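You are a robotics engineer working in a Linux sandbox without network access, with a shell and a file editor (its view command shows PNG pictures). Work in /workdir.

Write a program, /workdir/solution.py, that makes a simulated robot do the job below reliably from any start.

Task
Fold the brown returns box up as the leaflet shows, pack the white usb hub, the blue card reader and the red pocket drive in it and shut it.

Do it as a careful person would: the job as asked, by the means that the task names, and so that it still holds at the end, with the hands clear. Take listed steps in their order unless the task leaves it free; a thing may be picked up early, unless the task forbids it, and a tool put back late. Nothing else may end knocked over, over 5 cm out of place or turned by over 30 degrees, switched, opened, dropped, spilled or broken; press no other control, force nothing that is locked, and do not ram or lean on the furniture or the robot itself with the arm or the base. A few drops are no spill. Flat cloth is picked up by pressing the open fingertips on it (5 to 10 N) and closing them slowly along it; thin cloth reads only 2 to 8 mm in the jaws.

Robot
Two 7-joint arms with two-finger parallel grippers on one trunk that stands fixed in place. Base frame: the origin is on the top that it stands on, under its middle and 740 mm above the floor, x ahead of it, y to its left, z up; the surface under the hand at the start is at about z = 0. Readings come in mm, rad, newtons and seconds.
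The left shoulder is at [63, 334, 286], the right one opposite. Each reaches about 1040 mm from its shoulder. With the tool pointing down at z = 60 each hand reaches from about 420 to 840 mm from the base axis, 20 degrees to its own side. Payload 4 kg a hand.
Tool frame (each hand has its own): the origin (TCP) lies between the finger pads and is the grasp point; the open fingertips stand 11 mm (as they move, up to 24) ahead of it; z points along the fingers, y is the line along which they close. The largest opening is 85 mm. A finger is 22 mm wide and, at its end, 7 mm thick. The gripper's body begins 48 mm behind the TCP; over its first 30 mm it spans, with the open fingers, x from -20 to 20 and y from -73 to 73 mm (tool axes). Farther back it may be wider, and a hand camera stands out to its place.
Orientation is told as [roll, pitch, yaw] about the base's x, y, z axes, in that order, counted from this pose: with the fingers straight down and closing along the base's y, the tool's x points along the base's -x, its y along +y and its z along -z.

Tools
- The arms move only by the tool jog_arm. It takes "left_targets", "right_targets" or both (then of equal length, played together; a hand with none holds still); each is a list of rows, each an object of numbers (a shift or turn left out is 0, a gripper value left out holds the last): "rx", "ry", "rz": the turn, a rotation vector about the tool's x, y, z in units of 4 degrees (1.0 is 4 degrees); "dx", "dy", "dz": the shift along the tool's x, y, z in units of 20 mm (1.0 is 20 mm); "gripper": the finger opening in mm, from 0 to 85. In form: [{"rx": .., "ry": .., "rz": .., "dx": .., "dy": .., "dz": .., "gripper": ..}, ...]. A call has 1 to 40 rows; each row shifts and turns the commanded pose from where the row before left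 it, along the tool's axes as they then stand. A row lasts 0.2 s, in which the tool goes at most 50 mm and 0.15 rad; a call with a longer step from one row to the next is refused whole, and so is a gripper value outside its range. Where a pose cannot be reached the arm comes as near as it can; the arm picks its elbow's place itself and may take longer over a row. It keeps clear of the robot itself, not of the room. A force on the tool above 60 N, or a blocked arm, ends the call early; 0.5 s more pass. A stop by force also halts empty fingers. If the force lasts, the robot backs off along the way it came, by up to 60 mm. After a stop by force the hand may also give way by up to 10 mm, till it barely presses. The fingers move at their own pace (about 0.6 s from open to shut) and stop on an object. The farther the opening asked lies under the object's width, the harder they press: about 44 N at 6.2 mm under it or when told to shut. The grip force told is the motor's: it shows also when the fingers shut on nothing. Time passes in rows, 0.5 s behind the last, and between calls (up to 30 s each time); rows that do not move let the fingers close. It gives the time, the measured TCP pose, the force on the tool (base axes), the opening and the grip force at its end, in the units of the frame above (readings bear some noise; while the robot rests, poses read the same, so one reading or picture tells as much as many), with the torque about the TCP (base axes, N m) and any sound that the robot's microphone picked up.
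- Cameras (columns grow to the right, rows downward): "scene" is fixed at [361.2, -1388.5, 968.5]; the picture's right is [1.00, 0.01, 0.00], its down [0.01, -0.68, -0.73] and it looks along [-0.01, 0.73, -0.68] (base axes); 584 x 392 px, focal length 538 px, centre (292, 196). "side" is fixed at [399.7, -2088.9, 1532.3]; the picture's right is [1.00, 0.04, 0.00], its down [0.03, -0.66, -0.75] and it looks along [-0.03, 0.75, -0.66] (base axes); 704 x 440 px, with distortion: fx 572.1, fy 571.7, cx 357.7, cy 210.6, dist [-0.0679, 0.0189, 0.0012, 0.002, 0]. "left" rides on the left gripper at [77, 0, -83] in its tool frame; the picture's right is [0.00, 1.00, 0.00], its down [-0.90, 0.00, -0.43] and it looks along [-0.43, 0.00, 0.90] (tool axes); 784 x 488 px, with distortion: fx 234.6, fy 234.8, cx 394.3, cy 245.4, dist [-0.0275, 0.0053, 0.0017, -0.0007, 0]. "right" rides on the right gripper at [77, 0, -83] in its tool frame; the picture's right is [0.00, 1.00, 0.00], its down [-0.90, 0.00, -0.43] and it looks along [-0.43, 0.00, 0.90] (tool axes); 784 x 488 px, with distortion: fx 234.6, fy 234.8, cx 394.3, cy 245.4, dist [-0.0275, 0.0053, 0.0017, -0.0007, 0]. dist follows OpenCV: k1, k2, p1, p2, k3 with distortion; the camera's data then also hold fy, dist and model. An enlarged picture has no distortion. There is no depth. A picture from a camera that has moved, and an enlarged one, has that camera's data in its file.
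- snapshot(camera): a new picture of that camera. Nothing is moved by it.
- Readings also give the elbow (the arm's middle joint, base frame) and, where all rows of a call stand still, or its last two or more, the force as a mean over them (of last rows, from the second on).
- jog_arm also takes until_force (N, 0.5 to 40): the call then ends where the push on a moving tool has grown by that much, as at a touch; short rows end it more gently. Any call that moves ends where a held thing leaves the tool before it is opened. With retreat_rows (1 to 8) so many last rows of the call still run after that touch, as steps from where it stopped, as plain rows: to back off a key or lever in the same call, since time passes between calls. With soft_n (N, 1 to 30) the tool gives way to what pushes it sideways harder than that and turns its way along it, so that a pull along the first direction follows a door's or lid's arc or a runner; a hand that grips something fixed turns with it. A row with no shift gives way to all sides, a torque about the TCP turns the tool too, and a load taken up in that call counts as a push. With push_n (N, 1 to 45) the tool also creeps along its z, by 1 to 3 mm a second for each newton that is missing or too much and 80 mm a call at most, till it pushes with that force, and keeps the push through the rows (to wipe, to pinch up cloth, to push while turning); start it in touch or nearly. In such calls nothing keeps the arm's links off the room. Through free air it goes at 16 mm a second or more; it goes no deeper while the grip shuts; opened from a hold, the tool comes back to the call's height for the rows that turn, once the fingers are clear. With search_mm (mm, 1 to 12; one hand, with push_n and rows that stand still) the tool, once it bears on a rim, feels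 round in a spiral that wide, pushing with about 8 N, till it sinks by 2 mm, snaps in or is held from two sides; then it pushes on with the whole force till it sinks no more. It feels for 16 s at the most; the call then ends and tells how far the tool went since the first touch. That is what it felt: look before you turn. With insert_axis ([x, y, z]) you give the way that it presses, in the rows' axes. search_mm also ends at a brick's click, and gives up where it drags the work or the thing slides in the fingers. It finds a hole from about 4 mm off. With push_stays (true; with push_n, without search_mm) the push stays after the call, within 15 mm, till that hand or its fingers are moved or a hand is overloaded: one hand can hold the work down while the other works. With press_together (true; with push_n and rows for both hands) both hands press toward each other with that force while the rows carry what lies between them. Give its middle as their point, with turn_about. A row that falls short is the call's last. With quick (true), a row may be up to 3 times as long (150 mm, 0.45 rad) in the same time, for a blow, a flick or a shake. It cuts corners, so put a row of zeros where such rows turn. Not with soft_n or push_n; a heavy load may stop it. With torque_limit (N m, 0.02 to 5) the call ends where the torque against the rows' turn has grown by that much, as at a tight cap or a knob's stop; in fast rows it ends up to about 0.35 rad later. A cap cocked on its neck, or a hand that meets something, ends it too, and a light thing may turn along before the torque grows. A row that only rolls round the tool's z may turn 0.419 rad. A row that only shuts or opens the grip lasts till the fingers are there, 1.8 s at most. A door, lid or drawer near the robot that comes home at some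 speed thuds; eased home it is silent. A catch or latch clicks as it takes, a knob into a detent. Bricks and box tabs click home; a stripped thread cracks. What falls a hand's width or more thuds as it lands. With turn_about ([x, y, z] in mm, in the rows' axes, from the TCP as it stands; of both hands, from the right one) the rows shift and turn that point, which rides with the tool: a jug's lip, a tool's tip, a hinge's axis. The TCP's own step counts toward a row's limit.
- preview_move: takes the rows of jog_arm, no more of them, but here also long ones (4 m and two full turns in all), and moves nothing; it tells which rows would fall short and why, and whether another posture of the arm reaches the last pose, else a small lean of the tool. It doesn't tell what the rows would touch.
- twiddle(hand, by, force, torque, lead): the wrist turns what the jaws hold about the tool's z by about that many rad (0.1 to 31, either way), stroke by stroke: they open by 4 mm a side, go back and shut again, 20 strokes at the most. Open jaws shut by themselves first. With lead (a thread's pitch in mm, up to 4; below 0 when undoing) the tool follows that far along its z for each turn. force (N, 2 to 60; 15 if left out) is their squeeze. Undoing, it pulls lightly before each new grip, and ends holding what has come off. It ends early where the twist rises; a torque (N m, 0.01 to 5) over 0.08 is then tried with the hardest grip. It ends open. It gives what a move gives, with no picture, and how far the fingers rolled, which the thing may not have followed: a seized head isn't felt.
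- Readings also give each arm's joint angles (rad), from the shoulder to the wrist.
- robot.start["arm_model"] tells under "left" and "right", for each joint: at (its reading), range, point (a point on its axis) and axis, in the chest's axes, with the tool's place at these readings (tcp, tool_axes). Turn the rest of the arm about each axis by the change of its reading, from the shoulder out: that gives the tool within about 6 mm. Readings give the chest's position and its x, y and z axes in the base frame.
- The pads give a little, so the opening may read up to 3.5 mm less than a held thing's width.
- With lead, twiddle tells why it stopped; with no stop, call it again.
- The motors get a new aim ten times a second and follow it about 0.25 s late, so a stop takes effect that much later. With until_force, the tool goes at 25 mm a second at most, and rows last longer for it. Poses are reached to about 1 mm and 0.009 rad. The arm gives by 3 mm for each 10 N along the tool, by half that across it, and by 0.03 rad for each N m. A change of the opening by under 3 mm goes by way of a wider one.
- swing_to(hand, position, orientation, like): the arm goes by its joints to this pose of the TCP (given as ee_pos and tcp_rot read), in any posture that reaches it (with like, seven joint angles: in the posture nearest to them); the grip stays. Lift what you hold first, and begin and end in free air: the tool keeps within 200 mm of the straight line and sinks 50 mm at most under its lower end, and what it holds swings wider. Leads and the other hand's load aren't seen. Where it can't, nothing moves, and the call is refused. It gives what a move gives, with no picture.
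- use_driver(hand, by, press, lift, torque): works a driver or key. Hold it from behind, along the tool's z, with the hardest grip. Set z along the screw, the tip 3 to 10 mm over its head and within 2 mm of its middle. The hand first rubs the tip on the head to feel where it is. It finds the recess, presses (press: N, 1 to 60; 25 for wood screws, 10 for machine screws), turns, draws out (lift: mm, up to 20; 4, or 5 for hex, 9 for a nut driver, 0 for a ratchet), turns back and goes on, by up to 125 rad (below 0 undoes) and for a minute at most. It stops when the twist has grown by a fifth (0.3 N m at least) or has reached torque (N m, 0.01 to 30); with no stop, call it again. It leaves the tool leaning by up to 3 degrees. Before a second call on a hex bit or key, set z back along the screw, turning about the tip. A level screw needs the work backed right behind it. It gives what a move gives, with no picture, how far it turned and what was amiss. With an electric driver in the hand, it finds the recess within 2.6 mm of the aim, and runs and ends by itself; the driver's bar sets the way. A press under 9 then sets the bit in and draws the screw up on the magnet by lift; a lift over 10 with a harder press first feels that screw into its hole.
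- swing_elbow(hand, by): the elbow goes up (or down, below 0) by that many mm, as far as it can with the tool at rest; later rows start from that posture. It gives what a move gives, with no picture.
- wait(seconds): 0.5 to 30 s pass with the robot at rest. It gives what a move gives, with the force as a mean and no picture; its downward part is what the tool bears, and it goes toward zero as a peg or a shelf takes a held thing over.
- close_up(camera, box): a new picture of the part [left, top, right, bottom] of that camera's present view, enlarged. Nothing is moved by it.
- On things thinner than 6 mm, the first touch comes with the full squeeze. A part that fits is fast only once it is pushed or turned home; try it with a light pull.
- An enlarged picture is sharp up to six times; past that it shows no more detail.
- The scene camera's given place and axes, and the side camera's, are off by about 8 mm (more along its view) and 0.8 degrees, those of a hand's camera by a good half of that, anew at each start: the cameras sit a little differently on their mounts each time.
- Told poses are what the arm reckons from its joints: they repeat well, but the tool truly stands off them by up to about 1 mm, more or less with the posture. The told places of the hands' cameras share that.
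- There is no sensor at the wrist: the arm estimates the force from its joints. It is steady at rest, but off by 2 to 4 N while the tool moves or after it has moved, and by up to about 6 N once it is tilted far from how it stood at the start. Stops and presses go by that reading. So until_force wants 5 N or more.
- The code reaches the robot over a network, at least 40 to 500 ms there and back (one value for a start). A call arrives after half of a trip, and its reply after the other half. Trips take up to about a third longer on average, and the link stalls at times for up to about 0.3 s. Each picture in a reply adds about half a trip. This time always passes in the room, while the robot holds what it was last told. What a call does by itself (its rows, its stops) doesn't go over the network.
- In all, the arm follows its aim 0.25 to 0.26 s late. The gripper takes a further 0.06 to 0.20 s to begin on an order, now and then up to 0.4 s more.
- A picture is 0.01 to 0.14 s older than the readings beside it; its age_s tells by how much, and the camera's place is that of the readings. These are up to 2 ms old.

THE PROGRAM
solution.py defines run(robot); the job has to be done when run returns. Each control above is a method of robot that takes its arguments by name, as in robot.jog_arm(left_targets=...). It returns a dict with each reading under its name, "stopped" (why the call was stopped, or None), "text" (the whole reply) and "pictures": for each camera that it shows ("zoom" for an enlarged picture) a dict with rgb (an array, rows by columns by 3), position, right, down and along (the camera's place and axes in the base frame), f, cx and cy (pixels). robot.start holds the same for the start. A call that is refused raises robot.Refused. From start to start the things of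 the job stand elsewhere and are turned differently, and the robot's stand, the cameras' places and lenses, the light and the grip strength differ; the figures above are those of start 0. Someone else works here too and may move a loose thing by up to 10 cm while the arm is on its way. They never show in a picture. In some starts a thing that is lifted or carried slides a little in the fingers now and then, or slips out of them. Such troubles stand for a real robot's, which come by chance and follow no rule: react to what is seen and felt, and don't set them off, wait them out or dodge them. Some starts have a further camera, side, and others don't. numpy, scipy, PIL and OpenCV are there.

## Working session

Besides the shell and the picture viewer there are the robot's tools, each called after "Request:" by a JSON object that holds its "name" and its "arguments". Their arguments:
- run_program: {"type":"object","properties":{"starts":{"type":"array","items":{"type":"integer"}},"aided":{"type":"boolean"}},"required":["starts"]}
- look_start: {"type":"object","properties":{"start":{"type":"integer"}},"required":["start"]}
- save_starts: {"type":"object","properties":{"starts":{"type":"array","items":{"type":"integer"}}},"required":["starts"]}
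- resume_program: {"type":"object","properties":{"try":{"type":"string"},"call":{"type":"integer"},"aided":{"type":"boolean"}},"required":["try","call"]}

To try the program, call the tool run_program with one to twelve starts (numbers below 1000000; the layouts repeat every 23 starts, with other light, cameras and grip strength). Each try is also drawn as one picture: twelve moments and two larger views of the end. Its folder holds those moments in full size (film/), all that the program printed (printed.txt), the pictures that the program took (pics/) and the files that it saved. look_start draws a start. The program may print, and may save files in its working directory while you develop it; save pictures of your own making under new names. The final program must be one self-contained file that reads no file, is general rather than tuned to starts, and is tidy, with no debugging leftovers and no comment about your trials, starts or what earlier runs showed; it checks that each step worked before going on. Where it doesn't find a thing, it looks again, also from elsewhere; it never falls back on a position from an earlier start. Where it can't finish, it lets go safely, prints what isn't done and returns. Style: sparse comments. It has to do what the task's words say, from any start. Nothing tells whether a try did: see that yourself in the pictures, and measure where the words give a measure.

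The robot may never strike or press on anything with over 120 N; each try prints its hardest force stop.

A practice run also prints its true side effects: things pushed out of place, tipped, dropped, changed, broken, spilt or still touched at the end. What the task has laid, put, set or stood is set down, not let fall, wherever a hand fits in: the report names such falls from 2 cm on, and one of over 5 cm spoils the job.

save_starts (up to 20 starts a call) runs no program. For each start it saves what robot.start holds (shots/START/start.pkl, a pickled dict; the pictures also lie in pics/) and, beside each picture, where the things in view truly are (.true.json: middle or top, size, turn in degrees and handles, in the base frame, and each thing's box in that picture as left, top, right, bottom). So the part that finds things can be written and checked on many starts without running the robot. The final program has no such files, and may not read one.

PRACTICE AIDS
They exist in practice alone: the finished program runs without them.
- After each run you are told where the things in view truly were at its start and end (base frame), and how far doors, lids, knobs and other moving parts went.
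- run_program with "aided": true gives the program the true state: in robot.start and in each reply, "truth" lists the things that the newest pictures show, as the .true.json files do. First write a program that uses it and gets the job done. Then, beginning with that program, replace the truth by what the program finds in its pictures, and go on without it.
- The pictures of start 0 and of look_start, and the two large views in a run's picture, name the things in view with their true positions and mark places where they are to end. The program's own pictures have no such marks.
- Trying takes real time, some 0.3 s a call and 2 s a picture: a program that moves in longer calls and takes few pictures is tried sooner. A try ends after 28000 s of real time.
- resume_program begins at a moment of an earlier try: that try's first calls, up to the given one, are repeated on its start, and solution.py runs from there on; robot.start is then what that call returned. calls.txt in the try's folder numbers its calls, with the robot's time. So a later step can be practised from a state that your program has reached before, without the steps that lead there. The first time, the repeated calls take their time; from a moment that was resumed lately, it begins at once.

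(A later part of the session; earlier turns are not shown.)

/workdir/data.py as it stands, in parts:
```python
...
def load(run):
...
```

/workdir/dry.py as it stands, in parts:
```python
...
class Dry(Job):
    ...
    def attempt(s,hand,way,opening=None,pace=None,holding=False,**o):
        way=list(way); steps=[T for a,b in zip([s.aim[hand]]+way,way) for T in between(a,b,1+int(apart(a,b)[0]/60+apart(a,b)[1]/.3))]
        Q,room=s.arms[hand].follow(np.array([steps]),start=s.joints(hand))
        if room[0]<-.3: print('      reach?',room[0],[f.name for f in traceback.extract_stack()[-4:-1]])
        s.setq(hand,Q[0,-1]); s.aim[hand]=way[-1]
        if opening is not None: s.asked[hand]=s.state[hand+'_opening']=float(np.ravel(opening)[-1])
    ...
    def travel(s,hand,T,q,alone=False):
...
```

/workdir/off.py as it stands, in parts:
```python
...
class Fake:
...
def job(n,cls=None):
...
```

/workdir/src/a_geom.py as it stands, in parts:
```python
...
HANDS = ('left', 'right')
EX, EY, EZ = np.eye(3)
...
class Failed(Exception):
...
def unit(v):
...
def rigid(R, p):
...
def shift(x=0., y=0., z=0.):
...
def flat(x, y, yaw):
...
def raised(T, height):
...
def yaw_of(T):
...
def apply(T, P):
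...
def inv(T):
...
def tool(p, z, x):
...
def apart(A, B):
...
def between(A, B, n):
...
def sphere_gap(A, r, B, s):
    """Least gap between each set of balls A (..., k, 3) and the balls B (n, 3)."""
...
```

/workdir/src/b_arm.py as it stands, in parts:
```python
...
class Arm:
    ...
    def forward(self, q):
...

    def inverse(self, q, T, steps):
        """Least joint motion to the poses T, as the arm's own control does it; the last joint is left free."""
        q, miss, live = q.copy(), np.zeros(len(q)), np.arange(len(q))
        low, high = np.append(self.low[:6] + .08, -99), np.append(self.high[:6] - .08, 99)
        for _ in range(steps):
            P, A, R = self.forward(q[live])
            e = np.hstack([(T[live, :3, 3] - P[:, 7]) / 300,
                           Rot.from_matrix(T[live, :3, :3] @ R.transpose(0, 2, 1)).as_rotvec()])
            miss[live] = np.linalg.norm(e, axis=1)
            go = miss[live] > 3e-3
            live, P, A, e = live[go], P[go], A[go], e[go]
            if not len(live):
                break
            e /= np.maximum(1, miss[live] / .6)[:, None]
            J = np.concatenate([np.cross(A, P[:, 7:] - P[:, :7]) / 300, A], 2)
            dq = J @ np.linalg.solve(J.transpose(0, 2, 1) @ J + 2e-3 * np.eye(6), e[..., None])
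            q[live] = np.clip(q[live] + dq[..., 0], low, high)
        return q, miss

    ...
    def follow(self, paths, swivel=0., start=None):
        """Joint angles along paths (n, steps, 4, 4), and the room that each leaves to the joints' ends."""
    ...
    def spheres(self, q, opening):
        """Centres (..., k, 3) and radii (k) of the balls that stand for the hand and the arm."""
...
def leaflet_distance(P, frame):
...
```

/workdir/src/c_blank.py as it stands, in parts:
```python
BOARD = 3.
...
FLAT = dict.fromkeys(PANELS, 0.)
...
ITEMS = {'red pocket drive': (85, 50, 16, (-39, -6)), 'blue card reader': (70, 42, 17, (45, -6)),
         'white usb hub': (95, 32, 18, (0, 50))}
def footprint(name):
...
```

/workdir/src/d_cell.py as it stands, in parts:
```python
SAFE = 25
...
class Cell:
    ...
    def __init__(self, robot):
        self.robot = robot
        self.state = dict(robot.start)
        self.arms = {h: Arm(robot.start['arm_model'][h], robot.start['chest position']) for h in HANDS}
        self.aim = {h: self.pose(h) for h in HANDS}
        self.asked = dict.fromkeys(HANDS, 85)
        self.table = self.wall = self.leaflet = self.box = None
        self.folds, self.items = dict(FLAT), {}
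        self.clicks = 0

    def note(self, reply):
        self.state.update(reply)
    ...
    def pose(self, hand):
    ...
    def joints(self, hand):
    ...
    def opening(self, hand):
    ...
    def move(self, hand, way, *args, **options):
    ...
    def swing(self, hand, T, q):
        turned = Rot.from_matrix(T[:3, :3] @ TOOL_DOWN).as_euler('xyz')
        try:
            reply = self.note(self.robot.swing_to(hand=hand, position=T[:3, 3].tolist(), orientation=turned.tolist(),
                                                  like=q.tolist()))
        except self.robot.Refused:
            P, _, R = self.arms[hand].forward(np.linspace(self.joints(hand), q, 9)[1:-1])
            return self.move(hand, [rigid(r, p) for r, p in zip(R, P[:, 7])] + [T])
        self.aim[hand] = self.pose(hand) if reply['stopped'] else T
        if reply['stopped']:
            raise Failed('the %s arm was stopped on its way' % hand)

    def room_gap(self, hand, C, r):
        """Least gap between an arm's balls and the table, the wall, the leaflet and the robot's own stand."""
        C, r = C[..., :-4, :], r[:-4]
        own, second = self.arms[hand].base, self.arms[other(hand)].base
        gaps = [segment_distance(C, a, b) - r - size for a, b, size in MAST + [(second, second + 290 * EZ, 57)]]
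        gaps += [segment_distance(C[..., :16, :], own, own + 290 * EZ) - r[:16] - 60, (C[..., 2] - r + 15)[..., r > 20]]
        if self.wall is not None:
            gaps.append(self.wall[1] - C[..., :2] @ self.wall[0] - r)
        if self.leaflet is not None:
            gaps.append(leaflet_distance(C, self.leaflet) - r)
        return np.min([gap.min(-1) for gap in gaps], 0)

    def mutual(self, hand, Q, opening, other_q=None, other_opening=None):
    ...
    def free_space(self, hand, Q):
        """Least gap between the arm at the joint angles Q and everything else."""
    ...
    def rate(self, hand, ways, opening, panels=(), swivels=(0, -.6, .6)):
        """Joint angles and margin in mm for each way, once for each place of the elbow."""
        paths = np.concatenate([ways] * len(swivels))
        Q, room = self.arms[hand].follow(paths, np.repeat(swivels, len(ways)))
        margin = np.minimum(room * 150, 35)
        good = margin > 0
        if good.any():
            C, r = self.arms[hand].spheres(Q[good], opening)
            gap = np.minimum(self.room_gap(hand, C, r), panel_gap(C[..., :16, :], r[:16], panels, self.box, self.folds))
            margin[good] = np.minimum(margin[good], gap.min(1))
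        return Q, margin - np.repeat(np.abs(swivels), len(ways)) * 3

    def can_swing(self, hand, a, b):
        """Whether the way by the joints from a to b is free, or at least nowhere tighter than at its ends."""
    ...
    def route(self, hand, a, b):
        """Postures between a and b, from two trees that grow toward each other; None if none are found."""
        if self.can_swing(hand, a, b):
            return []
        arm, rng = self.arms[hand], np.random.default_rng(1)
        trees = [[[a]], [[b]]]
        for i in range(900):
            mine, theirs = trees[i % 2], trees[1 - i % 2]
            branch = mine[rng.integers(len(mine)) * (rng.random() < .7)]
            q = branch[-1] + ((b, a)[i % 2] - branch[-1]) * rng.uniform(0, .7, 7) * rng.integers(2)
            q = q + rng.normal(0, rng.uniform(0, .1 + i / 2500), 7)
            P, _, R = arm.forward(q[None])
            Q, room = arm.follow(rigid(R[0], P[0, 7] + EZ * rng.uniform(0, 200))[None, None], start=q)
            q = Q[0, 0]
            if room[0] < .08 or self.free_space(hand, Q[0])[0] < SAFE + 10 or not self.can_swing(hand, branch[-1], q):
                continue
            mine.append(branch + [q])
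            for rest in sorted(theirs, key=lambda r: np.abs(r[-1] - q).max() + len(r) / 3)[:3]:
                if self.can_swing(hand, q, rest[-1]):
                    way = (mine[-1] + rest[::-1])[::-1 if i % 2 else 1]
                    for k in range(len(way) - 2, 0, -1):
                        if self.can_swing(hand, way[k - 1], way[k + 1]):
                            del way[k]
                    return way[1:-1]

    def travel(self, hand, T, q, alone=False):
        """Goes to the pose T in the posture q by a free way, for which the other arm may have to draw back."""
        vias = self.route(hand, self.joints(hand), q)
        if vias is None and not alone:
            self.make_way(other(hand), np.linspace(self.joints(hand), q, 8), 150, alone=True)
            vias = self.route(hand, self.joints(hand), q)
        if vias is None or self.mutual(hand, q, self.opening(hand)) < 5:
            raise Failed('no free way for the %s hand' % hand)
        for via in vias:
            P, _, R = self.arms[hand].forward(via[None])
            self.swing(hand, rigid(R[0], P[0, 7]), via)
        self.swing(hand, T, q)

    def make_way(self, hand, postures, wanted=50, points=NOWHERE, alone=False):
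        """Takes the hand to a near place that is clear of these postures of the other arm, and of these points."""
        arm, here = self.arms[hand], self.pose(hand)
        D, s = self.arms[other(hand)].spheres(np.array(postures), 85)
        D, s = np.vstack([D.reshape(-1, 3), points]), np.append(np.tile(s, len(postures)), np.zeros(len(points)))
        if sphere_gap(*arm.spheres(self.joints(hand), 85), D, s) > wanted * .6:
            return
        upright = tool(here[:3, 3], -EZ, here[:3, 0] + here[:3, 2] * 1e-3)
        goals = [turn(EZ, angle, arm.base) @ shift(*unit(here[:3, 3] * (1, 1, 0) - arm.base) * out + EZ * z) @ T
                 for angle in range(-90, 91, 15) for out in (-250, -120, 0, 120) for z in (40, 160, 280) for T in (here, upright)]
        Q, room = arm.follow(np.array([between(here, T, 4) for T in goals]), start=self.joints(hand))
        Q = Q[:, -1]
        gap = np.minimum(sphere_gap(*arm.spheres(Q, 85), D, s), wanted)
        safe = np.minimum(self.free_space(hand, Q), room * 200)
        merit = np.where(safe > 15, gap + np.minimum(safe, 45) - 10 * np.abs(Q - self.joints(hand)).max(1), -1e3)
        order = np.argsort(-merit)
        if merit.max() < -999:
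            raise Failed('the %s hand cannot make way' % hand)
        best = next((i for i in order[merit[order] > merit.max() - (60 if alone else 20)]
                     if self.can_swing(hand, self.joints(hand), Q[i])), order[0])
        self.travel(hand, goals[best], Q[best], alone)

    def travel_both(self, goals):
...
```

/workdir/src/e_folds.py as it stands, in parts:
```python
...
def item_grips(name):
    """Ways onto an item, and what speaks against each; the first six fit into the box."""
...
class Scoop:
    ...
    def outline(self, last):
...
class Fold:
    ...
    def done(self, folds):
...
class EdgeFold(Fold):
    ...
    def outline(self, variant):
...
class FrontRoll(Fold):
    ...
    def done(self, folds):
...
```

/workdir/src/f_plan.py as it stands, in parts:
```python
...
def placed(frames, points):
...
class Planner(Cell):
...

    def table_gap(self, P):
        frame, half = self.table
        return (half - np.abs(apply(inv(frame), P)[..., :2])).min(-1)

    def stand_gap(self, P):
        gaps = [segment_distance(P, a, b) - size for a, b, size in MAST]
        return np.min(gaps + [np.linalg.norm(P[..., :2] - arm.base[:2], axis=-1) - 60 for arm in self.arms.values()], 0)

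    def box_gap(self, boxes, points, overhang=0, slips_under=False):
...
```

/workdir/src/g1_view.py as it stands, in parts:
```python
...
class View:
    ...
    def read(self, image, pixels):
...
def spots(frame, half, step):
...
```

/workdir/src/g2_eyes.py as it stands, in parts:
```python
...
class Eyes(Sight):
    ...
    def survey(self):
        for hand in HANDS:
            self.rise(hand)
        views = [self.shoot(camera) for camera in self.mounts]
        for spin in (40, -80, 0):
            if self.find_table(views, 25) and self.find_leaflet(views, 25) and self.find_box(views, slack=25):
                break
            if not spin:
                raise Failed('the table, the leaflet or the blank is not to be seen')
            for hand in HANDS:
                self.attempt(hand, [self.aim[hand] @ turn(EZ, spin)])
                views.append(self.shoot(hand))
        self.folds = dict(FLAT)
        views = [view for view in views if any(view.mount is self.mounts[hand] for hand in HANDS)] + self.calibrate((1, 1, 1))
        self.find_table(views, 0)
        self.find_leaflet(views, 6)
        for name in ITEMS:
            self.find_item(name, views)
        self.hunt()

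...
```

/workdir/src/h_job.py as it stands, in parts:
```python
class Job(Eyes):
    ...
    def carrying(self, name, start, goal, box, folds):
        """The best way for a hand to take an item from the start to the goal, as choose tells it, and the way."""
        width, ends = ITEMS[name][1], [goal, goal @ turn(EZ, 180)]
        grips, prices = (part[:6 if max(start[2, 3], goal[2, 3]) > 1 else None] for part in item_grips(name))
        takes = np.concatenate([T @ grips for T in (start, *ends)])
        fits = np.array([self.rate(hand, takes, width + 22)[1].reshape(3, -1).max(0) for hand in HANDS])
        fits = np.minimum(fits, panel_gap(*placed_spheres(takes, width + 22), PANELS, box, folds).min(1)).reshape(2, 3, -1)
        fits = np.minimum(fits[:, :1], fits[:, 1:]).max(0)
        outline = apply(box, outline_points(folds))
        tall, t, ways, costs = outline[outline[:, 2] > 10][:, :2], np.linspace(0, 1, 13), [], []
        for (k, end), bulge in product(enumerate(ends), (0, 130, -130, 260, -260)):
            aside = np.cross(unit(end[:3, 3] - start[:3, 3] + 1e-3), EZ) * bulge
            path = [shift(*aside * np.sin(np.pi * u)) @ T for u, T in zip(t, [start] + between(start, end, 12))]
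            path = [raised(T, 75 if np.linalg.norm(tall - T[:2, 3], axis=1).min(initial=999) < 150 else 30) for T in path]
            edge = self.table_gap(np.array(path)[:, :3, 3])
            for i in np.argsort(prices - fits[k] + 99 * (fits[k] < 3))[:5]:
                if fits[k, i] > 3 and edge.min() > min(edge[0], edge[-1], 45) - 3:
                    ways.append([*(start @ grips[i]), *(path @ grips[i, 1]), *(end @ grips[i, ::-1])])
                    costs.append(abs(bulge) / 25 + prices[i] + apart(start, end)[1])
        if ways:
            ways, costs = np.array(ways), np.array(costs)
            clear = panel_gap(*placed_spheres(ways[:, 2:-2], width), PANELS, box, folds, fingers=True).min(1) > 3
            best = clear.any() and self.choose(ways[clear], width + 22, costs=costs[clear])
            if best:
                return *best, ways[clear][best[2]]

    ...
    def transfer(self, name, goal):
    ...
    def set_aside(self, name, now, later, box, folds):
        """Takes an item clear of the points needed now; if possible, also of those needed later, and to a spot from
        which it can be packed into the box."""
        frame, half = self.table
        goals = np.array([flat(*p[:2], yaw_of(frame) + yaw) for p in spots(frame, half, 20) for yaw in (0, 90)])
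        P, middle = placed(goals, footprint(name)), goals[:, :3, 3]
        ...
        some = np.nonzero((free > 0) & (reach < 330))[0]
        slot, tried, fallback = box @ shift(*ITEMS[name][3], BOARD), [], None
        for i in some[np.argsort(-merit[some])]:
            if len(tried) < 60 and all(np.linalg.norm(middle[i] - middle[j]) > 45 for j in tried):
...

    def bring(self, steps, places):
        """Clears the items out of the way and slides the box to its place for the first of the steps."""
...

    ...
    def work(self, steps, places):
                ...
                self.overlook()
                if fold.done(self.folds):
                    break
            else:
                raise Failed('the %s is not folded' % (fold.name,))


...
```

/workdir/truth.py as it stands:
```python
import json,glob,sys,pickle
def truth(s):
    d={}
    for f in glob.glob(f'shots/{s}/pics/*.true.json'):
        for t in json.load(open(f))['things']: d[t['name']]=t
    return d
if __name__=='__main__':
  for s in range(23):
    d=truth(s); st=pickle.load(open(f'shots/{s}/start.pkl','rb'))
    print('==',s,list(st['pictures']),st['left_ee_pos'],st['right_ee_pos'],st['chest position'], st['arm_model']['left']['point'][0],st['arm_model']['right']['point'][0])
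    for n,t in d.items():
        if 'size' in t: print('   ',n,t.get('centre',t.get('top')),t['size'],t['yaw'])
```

```bash
cd /workdir && pkill -f dry.py; python3 - <<'EOF'
import pickle
st=pickle.load(open('shots/0/start.pkl','rb')); print(st['arm_model']['left']['range'])
s=open('src/d_cell.py').read()
a=s.index("        upright = tool(here[:3, 3]"); b=s.index("        order = np.argsort(-merit)")
s=s[:a]+"""        Q = np.array([(now[0] + swing, lean, 0, bend, 0, min(np.pi - lean - bend, 1.8), now[6])
                      for swing in np.arange(-3, 3.1, .25) for lean in (-.4, -.1, .2, .5) for bend in (1, 1.35, 1.7, 2.05)])
        gap = np.minimum(sphere_gap(*arm.spheres(Q, 85), D, s), wanted)
        safe = np.minimum(self.free_space(hand, Q), 200 * np.minimum(Q - arm.low, arm.high - Q)[:, 0])
        merit = np.where(safe > 15, gap + np.minimum(safe, 60) - 12 * np.abs(Q - now).max(1), -1e3)
"""+s[b:]
s=s.replace("arm, here = self.arms[hand], self.pose(hand)\n        D, s","arm, now = self.arms[hand], self.joints(hand)\n        D, s")
s=s.replace("if sphere_gap(*arm.spheres(self.joints(hand), 85), D, s) > wanted * .6:","if sphere_gap(*arm.spheres(now, 85), D, s) > wanted * .6:")
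s=s.replace("""        best = next((i for i in order[merit[order] > merit.max() - (60 if alone else 20)]
                     if self.can_swing(hand, self.joints(hand), Q[i])), order[0])
        self.travel(hand, goals[best], Q[best], alone)
""","""        best = next((i for i in order[merit[order] > merit.max() - (60 if alone else 20)][:60]
                     if self.can_swing(hand, now, Q[i])), order[0])
        self.travel(hand, arm.pose(Q[best]), Q[best], alone)
""")
s=s.replace("""            P, _, R = self.arms[hand].forward(via[None])
            self.swing(hand, rigid(R[0], P[0, 7]), via)
""","""            self.swing(hand, self.arms[hand].pose(via), via)
""")
s=s.replace("""            P, _, R = self.arms[hand].forward(np.linspace(self.joints(hand), q, 9)[1:-1])
            return self.move(hand, [rigid(r, p) for r, p in zip(R, P[:, 7])] + [T])
""","""            return self.move(hand, [*map(self.arms[hand].pose, np.linspace(self.joints(hand), q, 9)[1:-1]), T])
""")
s=s.replace("""            P, _, R = arm.forward(q[None])
            Q, room = arm.follow(rigid(R[0], P[0, 7] + EZ * rng.uniform(0, 200))[None, None], start=q)
""","""            Q, room = arm.follow(raised(arm.pose(q), rng.uniform(0, 200))[None, None], start=q)
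""")
s=s.replace('''    def room_gap(self, hand, C, r):
        """Least gap between an arm's balls and the table, the wall, the leaflet and the robot's own stand."""
''','''    def table_gap(self, P):
        frame, half = self.table
        return (half - np.abs(apply(inv(frame), P)[..., :2])).min(-1)

    def room_gap(self, hand, C, r):
        """Least gap between an arm's balls and the table, what may stand beyond it, the wall, the leaflet and the
        robot's own stand."""
''')
s=s.replace("""        if self.wall is not None:
            gaps.append(self.wall[1] - C[..., :2] @ self.wall[0] - r)
        if self.leaflet is not None:
            gaps.append(leaflet_distance(C, self.leaflet) - r)
""","""        if self.leaflet is not None:
            gaps += [leaflet_distance(C, self.leaflet) - r, self.wall[1] - C[..., :2] @ self.wall[0] - r,
                     np.maximum(self.table_gap(C) + 250, C[..., 2] - 260) - r]
""")
open('src/d_cell.py','w').write(s)
s=open('src/f_plan.py').read()
s=s.replace('''    def table_gap(self, P):
        frame, half = self.table
        return (half - np.abs(apply(inv(frame), P)[..., :2])).min(-1)

''','')
open('src/f_plan.py','w').write(s)
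s=open('src/b_arm.py').read()
s=s.replace('''    def inverse(self''','''    def pose(self, q):
        P, _, R = self.forward(q[None])
        return rigid(R[0], P[0, 7])

    def inverse(self''')
open('src/b_arm.py','w').write(s)
s=open('dry.py').read()
s=s.replace("print('      reach?',room[0],","print('      reach?',room[0],s.expected,")
open('dry.py','w').write(s)
EOF
(OMP_NUM_THREADS=1 nohup python3 dry.py 4 1 5 9 8 10 14 16 21 > /tmp/dryA.txt 2>&1 &) ; (OMP_NUM_THREADS=1 nohup python3 dry.py 3 6 11 13 15 17 18 19 20 22 > /tmp/dryB.txt 2>&1 &) ; sleep 330; cat /tmp/dryA.txt /tmp/dryB.txt | cut -c1-330
```

```text
[[-3.05433, 3.05433], [-2.19911, 2.19911], [-3.05433, 3.05433], [0.03491, 2.53073], [-3.05433, 3.05433], [-2.04204, 2.04204], [-3.05433, 3.05433]]
START 4
    calib views 6
  plan (0, (391, -233, 68)) (6, (364, -227, 52)) (10, (346, -302, 30))
    transfer red pocket drive left [ 178. -183.] [566. -20.]
    transfer blue card reader right [336. -11.] [ 246. -400.]
    transfer white usb hub left [  68. -182.] [ -34. -180.]
    slide right 27 27 -11.083857603193156
    calib views 8
    transfer blue card reader right [ 246. -400.] [406. -40.]
    slide left 4 4 29.571395018868863
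    slide right 5 5 29.00458606159457
    transfer red pocket drive left [566. -20.] [ 315.2 -326.7]
    transfer blue card reader left [406. -40.] [ 388.  -284.7]
    transfer white usb hub left [ -34. -180.] [ -14. -180.]
    transfer white usb hub left [ -14. -180.] [486. -80.]
    transfer white usb hub left [486. -80.] [ 321.  -258.7]
  made lid
  OK 4 117 120s
START 1
    calib views 6
  plan (0, (272, -148, 15)) (10, (324, -289, 7))
    transfer white usb hub right [ 220. -244.] [ 486. -320.]
    transfer red pocket drive left [ 169. -126.] [ 546. -160.]
    slide left 15 15 8.026798042446485
    calib views 8
      reach? -9.0 {'front': 90, 'rim': 82, 'inner': 98} ['make', 'make', 'perform']
    slide right 7 7 28.49588684385787
    transfer red pocket drive left [ 546. -160.] [ 285.9 -300.5]
    transfer blue card reader left [   8. -226.] [   6. -200.]
     X left False ['pack', 'set_aside', 'transfer', 'begin'] from [ 285.9 -300.4  113.4] [ 1.3  1.1  0.4  0.8 -0.3  1.4 -1.2] room 96 mutual 68 free 39 to [ -41.6 -233.   103.7] [ 2.3  1.2  0.8  0.9 -0.1  1.5 -2. ] room 34 mutual 51 free 34 other [ 237.2 -217.3  570.2] [ 0.6 -0.4  0.   1.4  0.   1.8 -0.6]
Trouble: no free way for the left hand
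    transfer blue card reader left [   8. -226.] [   6. -200.]
     X left False ['pack', 'set_aside', 'transfer', 'begin'] from [ 375.7 -203.   314.9] [ 1.   0.8 -0.   0.6 -0.1  1.7  1.6] room 185 mutual 85 free 77 to [ -41.6 -233.   103.7] [ 2.3  1.2  0.8  0.9 -0.1  1.5  1.2] room 34 mutual 51 free 34 other [ 237.2 -217.3  570.2] [ 0.6 -0.4  0.   1.4  0.   1.8 -0.6]
Trouble: no free way for the left hand
    transfer blue card reader left [   8. -226.] [   6. -200.]
     X left False ['pack', 'set_aside', 'transfer', 'begin'] from [ 375.7 -203.   314.9] [ 1.   0.8 -0.   0.6 -0.1  1.7  1.6] room 185 mutual 85 free 77 to [ -41.6 -233.   103.7] [ 2.3  1.2  0.8  0.9 -0.1  1.5  1.2] room 34 mutual 51 free 34 other [ 237.2 -217.3  570.2] [ 0.6 -0.4  0.   1.4  0.   1.8 -0.6]
Trouble: no free way for the left hand
    transfer blue card reader left [   8. -226.] [   6. -200.]
     X left False ['pack', 'set_aside', 'transfer', 'begin'] from [ 375.7 -203.   314.9] [ 1.   0.8 -0.   0.6 -0.1  1.7  1.6] room 185 mutual 85 free 77 to [ -41.6 -233.   103.7] [ 2.3  1.2  0.8  0.9 -0.1  1.5  1.2] room 34 mutual 51 free 34 other [ 237.2 -217.3  570.2] [ 0.6 -0.4  0.   1.4  0.   1.8 -0.6]
Trouble: no free way for the left hand
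    transfer blue card reader left [   8. -226.] [   6. -200.]
     X left False ['pack', 'set_aside', 'transfer', 'begin'] from [ 375.7 -203.   314.9] [ 1.   0.8 -0.   0.6 -0.1  1.7  1.6] room 185 mutual 85 free 77 to [ -41.6 -233.   103.7] [ 2.3  1.2  0.8  0.9 -0.1  1.5  1.2] room 34 mutual 51 free 34 other [ 237.2 -217.3  570.2] [ 0.6 -0.4  0.   1.4  0.   1.8 -0.6]
Trouble: no free way for the left hand
  FAILED 1 Failed('the lid is not folded')
START 5
    calib views 6
  plan (0, (391, -233, 68)) (6, (333, -218, 37))
    transfer red pocket drive left [354. -99.] [ -14. -200.]
    transfer blue card reader left [ 208. -120.] [566. -60.]
    transfer white usb hub right [ 191. -254.] [ 246. -400.]
    slide right 24 24 4.701387602806067
    calib views 8
    transfer white usb hub right [ 246. -400.] [446. -60.]
    slide left 6 6 29.427004136956572
START 3
    calib views 6
  plan (0, (458, -489, 45)) (10, (268, -379, 8))
    transfer white usb hub right [ 393. -637.] [ 472.3 -772.2]
    transfer red pocket drive right [ 514. -371.] [ 670.3 -319.6]
    transfer blue card reader right [ 408. -495.] [ 726.9 -432.7]
    slide right 17 17 13.393733495520575
    calib views 8
    slide right 12 12 28.583490604009253
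    transfer red pocket drive right [ 670.3 -319.6] [ 230.2 -390.1]
    transfer blue card reader right [ 726.9 -432.7] [ 313.4 -379.2]
    transfer white usb hub right [ 472.3 -772.2] [ 261.5 -329.5]
  made lid
  OK 3 97 42s
START 6
    calib views 6
  plan (0, (421, -526, 53)) (10, (273, -338, -150))
    transfer white usb hub right [ 490. -617.] [161.2 -36.8]
    transfer red pocket drive right [ 584. -559.] [132.9  76.4]
    transfer blue card reader right [ 400. -687.] [ 670.3 -404.5]
    slide right 8 8 26.962065392531755
    calib views 8
    slide right 31 31 16.55983701202687
    transfer red pocket drive left [132.9  76.4] [ 303.4 -313.7]
    transfer blue card reader right [ 670.3 -404.5] [ 613.8 -461. ]
    transfer blue card reader right [ 613.8 -461. ] [ 230.7 -355.7]
    transfer white usb hub right [161.2 -36.8] [ 297.6 -381.7]
  made lid
  OK 6 99 69s
START 11
    calib views 6
  plan (0, (443, -470, 68)) (10, (351, -331, -172))
    transfer blue card reader right [ 548. -411.] [ 528.9 -743.9]
    transfer white usb hub right [ 520. -627.] [ 627.9 -673.2]
    transfer red pocket drive right [ 660. -374.] [ 698.6 -376.2]
    slide right 7 7 26.895062070961842
    calib views 8
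    slide right 17 17 28.9657546685077
    transfer red pocket drive right [ 698.6 -376.2] [ 389.3 -319.8]
    transfer blue card reader right [ 528.9 -743.9] [ 306.  -330.8]
    transfer white usb hub right [ 627.9 -673.2] [ 357.9 -380.4]
  made lid
  OK 11 92 45s
START 13
    calib views 6
  plan (0, (454, -463, 60)) (10, (294, -321, -157))
    transfer blue card reader right [ 501. -615.] [ 528.9 -715.6]
    transfer red pocket drive right [ 584. -369.] [ 684.5 -333.8]
    transfer white usb hub right [ 673. -483.] [ 769.3 -418.6]
    slide right 8 8 26.991807807466216
    calib views 8
    slide right 19 19 29.008987879436933
    transfer red pocket drive right [ 684.5 -333.8] [ 327.6 -300.3]
    transfer blue card reader right [ 528.9 -715.6] [ 250.  -332.4]
    transfer white usb hub right [ 769.3 -418.6] [ 313.  -366.9]
  made lid
  OK 13 91 45s
START 15
```

```bash
cd /workdir && sed -n '/START 5/,$p' /tmp/dryA.txt | cut -c1-300; sed -n '/START 15/,$p' /tmp/dryB.txt | grep -v transfer| cut -c1-300; python3 - <<'EOF'
s=open('src/d_cell.py').read()
s=s.replace("""        trees = [[[a]], [[b]]]
""","""        trees, needed = [[[a]], [[b]]], np.clip(self.free_space(hand, np.array([a, b])).min() - 12, 15, SAFE + 10)
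""")
s=s.replace("self.free_space(hand, Q[0])[0] < SAFE + 10 or","self.free_space(hand, Q[0])[0] < needed or")
s=s.replace("""        self.clicks = 0
""","""        self.clicks = 0
        self.last_goal, self.shunned = None, []
""")
s=s.replace("""        return Q, margin - np.repeat(np.abs(swivels), len(ways)) * 3
""","""        margin -= np.repeat(np.abs(swivels), len(ways)) * 3
        for q in (q for whose, q in self.shunned if whose == hand):
            margin = np.where(np.abs(Q[:, 0] - q).max(1) < .4, np.minimum(margin, 3.5), margin)
        return Q, margin
""")
s=s.replace("""        vias = self.route(hand, self.joints(hand), q)
        if vias is None and not alone:
""","""        vias = self.route(hand, self.joints(hand), q)
        if vias is None and not alone:
""")
s=s.replace("""        if vias is None or self.mutual(hand, q, self.opening(hand)) < 5:
            raise Failed""","""        if vias is None or self.mutual(hand, q, self.opening(hand)) < 5:
            self.shunned.append((hand, q))
            raise Failed""")
s=s.replace("        self.last_goal, self.shunned = None, []\n","        self.shunned = []\n")
open('src/d_cell.py','w').write(s)
s=open('src/h_job.py').read()
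a=s.index("        frame, half = self.table\n        goals ="); b=s.index("        slot, tried, fallback")
s=s[:a]+"""        frame, half = self.table
        goals = np.array([flat(*p[:2], yaw_of(frame) + yaw) for p in spots(frame, half, 20) for yaw in (0, 90)])
        P = placed(goals, footprint(name))
        others = np.concatenate([apply(T, footprint(n)) for n, T in self.items.items() if n != name])
        free = np.min([cKDTree(now).query(P[..., :2])[0] - 18, cKDTree(others).query(P)[0] - 35, self.table_gap(P) - 15,
                       leaflet_distance(P, self.leaflet) - 45, self.stand_gap(P) - 25], (0, 2))
        goals, P, free = goals[free > 0], P[free > 0], free[free > 0]
        upright = (goals[:, None, None] @ item_grips(name)[0][:2]).reshape(-1, 2, 4, 4)
        ease = np.max([self.rate(hand, upright, 70, swivels=(0,))[1].reshape(-1, 2) for hand in HANDS], (0, 2))
        lasting, middle = cKDTree(np.vstack([now, later])).query(P[..., :2])[0].min(1), goals[:, :3, 3]
        merit = np.interp(lasting, (10, 18, 35), (0, 500, 700)) + np.interp(ease, (-9, 5, 30), (0, 600, 900)) + \\
            8 * np.minimum(free, 20) - np.linalg.norm(middle - self.items[name][:3, 3], axis=1)
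"""+s[b:]
s=s.replace("for i in some[np.argsort(-merit[some])]:","for i in np.argsort(-merit):")
s=s.replace("""                if fold.done(self.folds):
                    break
""","""                if fold.done(self.folds):
                    self.shunned = []
                    break
""")
open('src/h_job.py','w').write(s)
EOF
pkill -f "dry.py 4"; (OMP_NUM_THREADS=1 nohup python3 dry.py 1 5 4 9 8 10 14 16 21 > /tmp/dryA.txt 2>&1 &) ; sleep 300;  cat /tmp/dryA.txt | cut -c1-330
```

```text
START 5
    calib views 6
  plan (0, (391, -233, 68)) (6, (333, -218, 37))
    transfer red pocket drive left [354. -99.] [ -14. -200.]
    transfer blue card reader left [ 208. -120.] [566. -60.]
    transfer white usb hub right [ 191. -254.] [ 246. -400.]
    slide right 24 24 4.701387602806067
    calib views 8
    transfer white usb hub right [ 246. -400.] [446. -60.]
    slide left 6 6 29.427004136956572
    transfer red pocket drive left [ -14. -200.] [   6. -180.]
    transfer red pocket drive left [   6. -180.] [   6. -180.]
    transfer red pocket drive left [   6. -180.] [   6. -180.]
    transfer red pocket drive left [   6. -180.] [   6. -180.]
    transfer red pocket drive left [   6. -180.] [   6. -180.]
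START 15
    calib views 6
  plan (0, (458, -489, 45)) (10, (351, -331, -172))
    slide right 12 12 26.655305914812907
    calib views 8
    slide right 17 17 28.902249172485423
  made lid
  OK 15 91 46s
START 17
START 1
    calib views 6
  plan (0, (272, -148, 15)) (10, (324, -289, 7))
    transfer white usb hub right [ 220. -244.] [ 486. -320.]
    transfer red pocket drive left [ 169. -126.] [ 546. -160.]
    slide left 15 15 8.026798042446485
    calib views 8
      reach? -9.0 {'front': 90, 'rim': 82, 'inner': 98} ['make', 'make', 'perform']
    slide right 7 7 28.49588684385787
    transfer red pocket drive left [ 546. -160.] [ 285.9 -300.5]
    transfer blue card reader left [   8. -226.] [   6. -180.]
     X left False ['pack', 'set_aside', 'transfer', 'begin'] from [ 285.9 -300.4  113.4] [ 1.3  1.1  0.4  0.8 -0.3  1.4 -1.2] room 96 mutual 68 free 39 to [ -41.6 -233.   103.7] [ 2.3  1.2  0.8  0.9 -0.1  1.5 -2. ] room 34 mutual 51 free 34 other [ 237.2 -217.3  570.2] [ 0.6 -0.4  0.   1.4  0.   1.8 -0.6]
Trouble: no free way for the left hand
    transfer blue card reader left [   8. -226.] [   6. -180.]
     X left False ['pack', 'set_aside', 'transfer', 'begin'] from [ 375.7 -203.   314.9] [ 1.   0.8 -0.   0.6 -0.1  1.7  1.6] room 185 mutual 85 free 77 to [ -41.6 -233.   103.7] [ 2.3  1.2  0.8  0.9 -0.1  1.5  1.2] room 34 mutual 51 free 34 other [ 237.2 -217.3  570.2] [ 0.6 -0.4  0.   1.4  0.   1.8 -0.6]
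Trouble: no free way for the left hand
    transfer blue card reader right [   8. -226.] [   6. -180.]
    transfer blue card reader left [   6. -180.] [ 369.2 -289.6]
    transfer white usb hub left [ 486. -320.] [ 317.3 -239.9]
  made lid
  OK 1 108 72s
START 5
    calib views 6
  plan (0, (391, -233, 68)) (6, (333, -218, 37))
    transfer red pocket drive right [354. -99.] [306. 320.]
    transfer blue card reader left [ 208. -120.] [566. -60.]
    transfer white usb hub right [ 191. -254.] [ 246. -400.]
    slide right 24 24 4.701387602806067
    calib views 8
    transfer white usb hub right [ 246. -400.] [446. -60.]
    slide left 6 6 29.427004136956572
    transfer red pocket drive right [306. 320.] [286. 320.]
    transfer red pocket drive right [286. 320.] [286. 320.]
    transfer red pocket drive right [286. 320.] [286. 320.]
    transfer red pocket drive right [286. 320.] [286. 320.]
    transfer red pocket drive right [286. 320.] [286. 320.]
    transfer red pocket drive right [286. 320.] [286. 320.]
    transfer red pocket drive right [286. 320.] [286. 320.]
```

```bash
cd /workdir && pkill -f "dry.py 1"; cat > t4.py <<'EOF'
from off import *
import __main__
class Bot(Fake): pass
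hand,T,q,d=pickle.load(open(sorted(glob.glob('/tmp/stuck_1_*'))[0],'rb'))
x=job(1,Job); x.__dict__.update(d); a=x.joints(hand)
Q=np.linspace(a,q,12); C,r=x.arms[hand].spheres(Q,64)
print(x.room_gap(hand,C,r),x.mutual(hand,Q,64),x.free_space(hand,Q),sep='\n')
for up in (50,100,150,200,300):
    Q,room=x.arms[hand].follow(raised(T,up)[None,None],start=q); C,r=x.arms[hand].spheres(Q[0],64); print(up,room,x.room_gap(hand,C,r),x.mutual(hand,Q[0],64),x.can_swing(hand,q,Q[0,0]))
EOF
OMP_NUM_THREADS=1 python3 t4.py
```

```text
[ 95.9  56.4  17.9 -19.2 -52.7 -87.2 -73.2 -73.3 -43.7 -17.   10.3  33.8]
[ 67.7  65.1  28.9  -4.  -42.7 -72.6 -61.4 -45.3 -30.6  -4.4  22.6  51.2]
[ 39.3  26.9  12.9 -19.2 -52.7 -87.2 -73.2 -73.3 -43.7 -17.   10.3  33.8]
50 [0.5] [35.2] [52.4] True
100 [0.4] [26.1] [56.4] True
150 [0.3] [13.6] [57.6] True
200 [0.1] [-2.5] [49.] True
300 [-9.] [-62.1] [-32.1] True
```

```bash
cd /workdir && python3 - <<'EOF'
s=open('src/d_cell.py').read()
s=s.replace("""            Q, room = arm.follow(raised(arm.pose(q), rng.uniform(0, 200))[None, None], start=q)
""","""            aside = shift(*rng.normal(0, 25 + i / 10, 2), 200 * rng.random() ** 1.5)
            Q, room = arm.follow((aside @ arm.pose(q))[None, None], start=q)
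""")
s=s.replace("np.abs(Q[:, 0] - q).max(1) < .4","np.abs(Q[:, 0] - q)[:, :6].max(1) < .4")
open('src/d_cell.py','w').write(s)
s=open('src/h_job.py').read()
a=s.index("        tall, t, ways, costs = outline"); b=s.index("            edge = self.table_gap(np.array(path)")
s=s[:a]+"""        tall, t, ways, costs = outline[outline[:, 2] > 10], np.linspace(0, 1, 13), [], []
        for (k, end), (bulge, high) in product(enumerate(ends), [(b, 0) for b in (0, 130, -130, 260, -260)] + [(0, 1)]):
            aside = np.cross(unit(end[:3, 3] - start[:3, 3] + 1e-3), EZ) * bulge
            path = [shift(*aside * np.sin(np.pi * u)) @ T for u, T in zip(t, [start] + between(start, end, 12))]
            near = [tall[np.linalg.norm(tall[:, :2] - T[:2, 3], axis=1) < 150, 2] for T in path]
            heights = [max(z.max() * (high and 0 < u < 1) + 35, 75) if len(z) else 30 for z, u in zip(near, t)]
            path = list(map(raised, path, heights))
"""+s[b:]
s=s.replace("costs.append(abs(bulge) / 25 + prices[i] + apart(start, end)[1])","costs.append(abs(bulge) / 25 + 40 * high + prices[i] + apart(start, end)[1])")
a=s.index("        slot, tried, fallback"); b=s.index("    def bring(self")
s=s[:a]+"""        slot, tried, options = box @ shift(*ITEMS[name][3], BOARD), [np.linalg.norm(middle - self.items[name][:3, 3], axis=1)], []
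        for i in np.argsort(-merit):
            if len(tried) < 50 and min(far[i] for far in tried) > 40 + len(tried):
                tried.append(np.linalg.norm(middle - middle[i], axis=1))
                there = self.carrying(name, self.items[name], goals[i], self.box, self.folds)
                if there:
                    onward = (self.carrying(name, goals[i], slot, box, folds) or [-99])[0]
                    options.append((merit[i] / 20 + there[0] + onward, i))
                    if min(there[0], onward) > 0:
                        break
        if not options:
            raise Failed('no spot for the %s' % name)
        self.transfer(name, goals[max(options)[1]])

"""+s[b:]
open('src/h_job.py','w').write(s)
EOF
sed -n '/START 17/,$p' /tmp/dryB.txt | grep -v transfer| cut -c1-300; (OMP_NUM_THREADS=1 nohup python3 dry.py 5 1 4 9 8 10 14 16 21 > /tmp/dryA.txt 2>&1 &) ; ./m eyes; sleep 200;  cat /tmp/dryA.txt | cut -c1-330
```

```text
START 17
    calib views 6
  plan (0, (468, -449, 60)) (10, (366, -317, -172))
    slide right 13 13 25.922474104479704
    calib views 8
    slide right 15 15 29.164275678657827
  made lid
  OK 17 94 47s
START 18
    calib views 6
  plan (0, (458, -489, 45)) (10, (268, -379, 8))
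    slide right 10 10 25.910436366903678
    calib views 8
    slide right 12 12 28.583579745605018
  made lid
  OK 18 94 44s
START 19
START 5
    calib views 6
  plan (0, (391, -233, 68)) (6, (333, -218, 37))
    transfer red pocket drive right [354. -99.] [306. 320.]
    transfer blue card reader left [ 208. -120.] [ -14. -140.]
    transfer white usb hub right [ 191. -254.] [ 266. -400.]
    slide right 24 24 -2.955400113575644
    calib views 8
    transfer white usb hub right [ 266. -400.] [466. -80.]
    slide left 6 6 29.427004136956572
    transfer red pocket drive right [306. 320.] [ 305.2 -246.1]
    transfer blue card reader left [ -14. -140.] [ 371.9 -195. ]
    transfer white usb hub left [466. -80.] [ 302.1 -177.9]
  made lid
  OK 5 111 90s
START 1
    calib views 6
  plan (0, (272, -148, 15)) (10, (324, -289, 7))
    transfer white usb hub right [ 220. -244.] [ 486. -320.]
    transfer red pocket drive left [ 169. -126.] [ 546. -160.]
    slide left 15 15 8.026798042446485
    calib views 8
      reach? -9.0 {'front': 90, 'rim': 82, 'inner': 98} ['make', 'make', 'perform']
    slide right 7 7 28.49588684385787
    transfer red pocket drive left [ 546. -160.] [ 285.9 -300.5]
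    transfer blue card reader left [   8. -226.] [   6. -180.]
     X left False ['pack', 'set_aside', 'transfer', 'begin'] from [ 285.9 -300.4  113.4] [ 1.3  1.1  0.4  0.8 -0.3  1.4 -1.2] room 96 mutual 68 free 39 to [ -41.6 -233.   103.7] [ 2.3  1.2  0.8  0.9 -0.1  1.5 -2. ] room 34 mutual 51 free 34 other [ 237.2 -217.3  570.2] [ 0.6 -0.4  0.   1.4  0.   1.8 -0.6]
Trouble: no free way for the left hand
    transfer blue card reader right [   8. -226.] [   6. -180.]
    transfer blue card reader left [   6. -180.] [ 369.2 -289.6]
    transfer white usb hub left [ 486. -320.] [ 317.3 -239.9]
  made lid
  OK 1 108 69s
START 4
    calib views 6
  plan (0, (391, -233, 68)) (6, (364, -227, 52)) (10, (346, -302, 30))
    transfer red pocket drive left [ 178. -183.] [546. -20.]
```

```bash
cd /workdir && python3 - <<'EOF'
s=open('src/g2_eyes.py').read()
s=s.replace("""        self.folds = dict(FLAT)
        views = [view""","""        self.folds, self.wall = dict(FLAT), (self.wall[0], self.wall[1] - 40)
        views = [view""")
open('src/g2_eyes.py','w').write(s)
EOF
./m eyes; cp -r src bak/src_061
```

```text
(no output)
```

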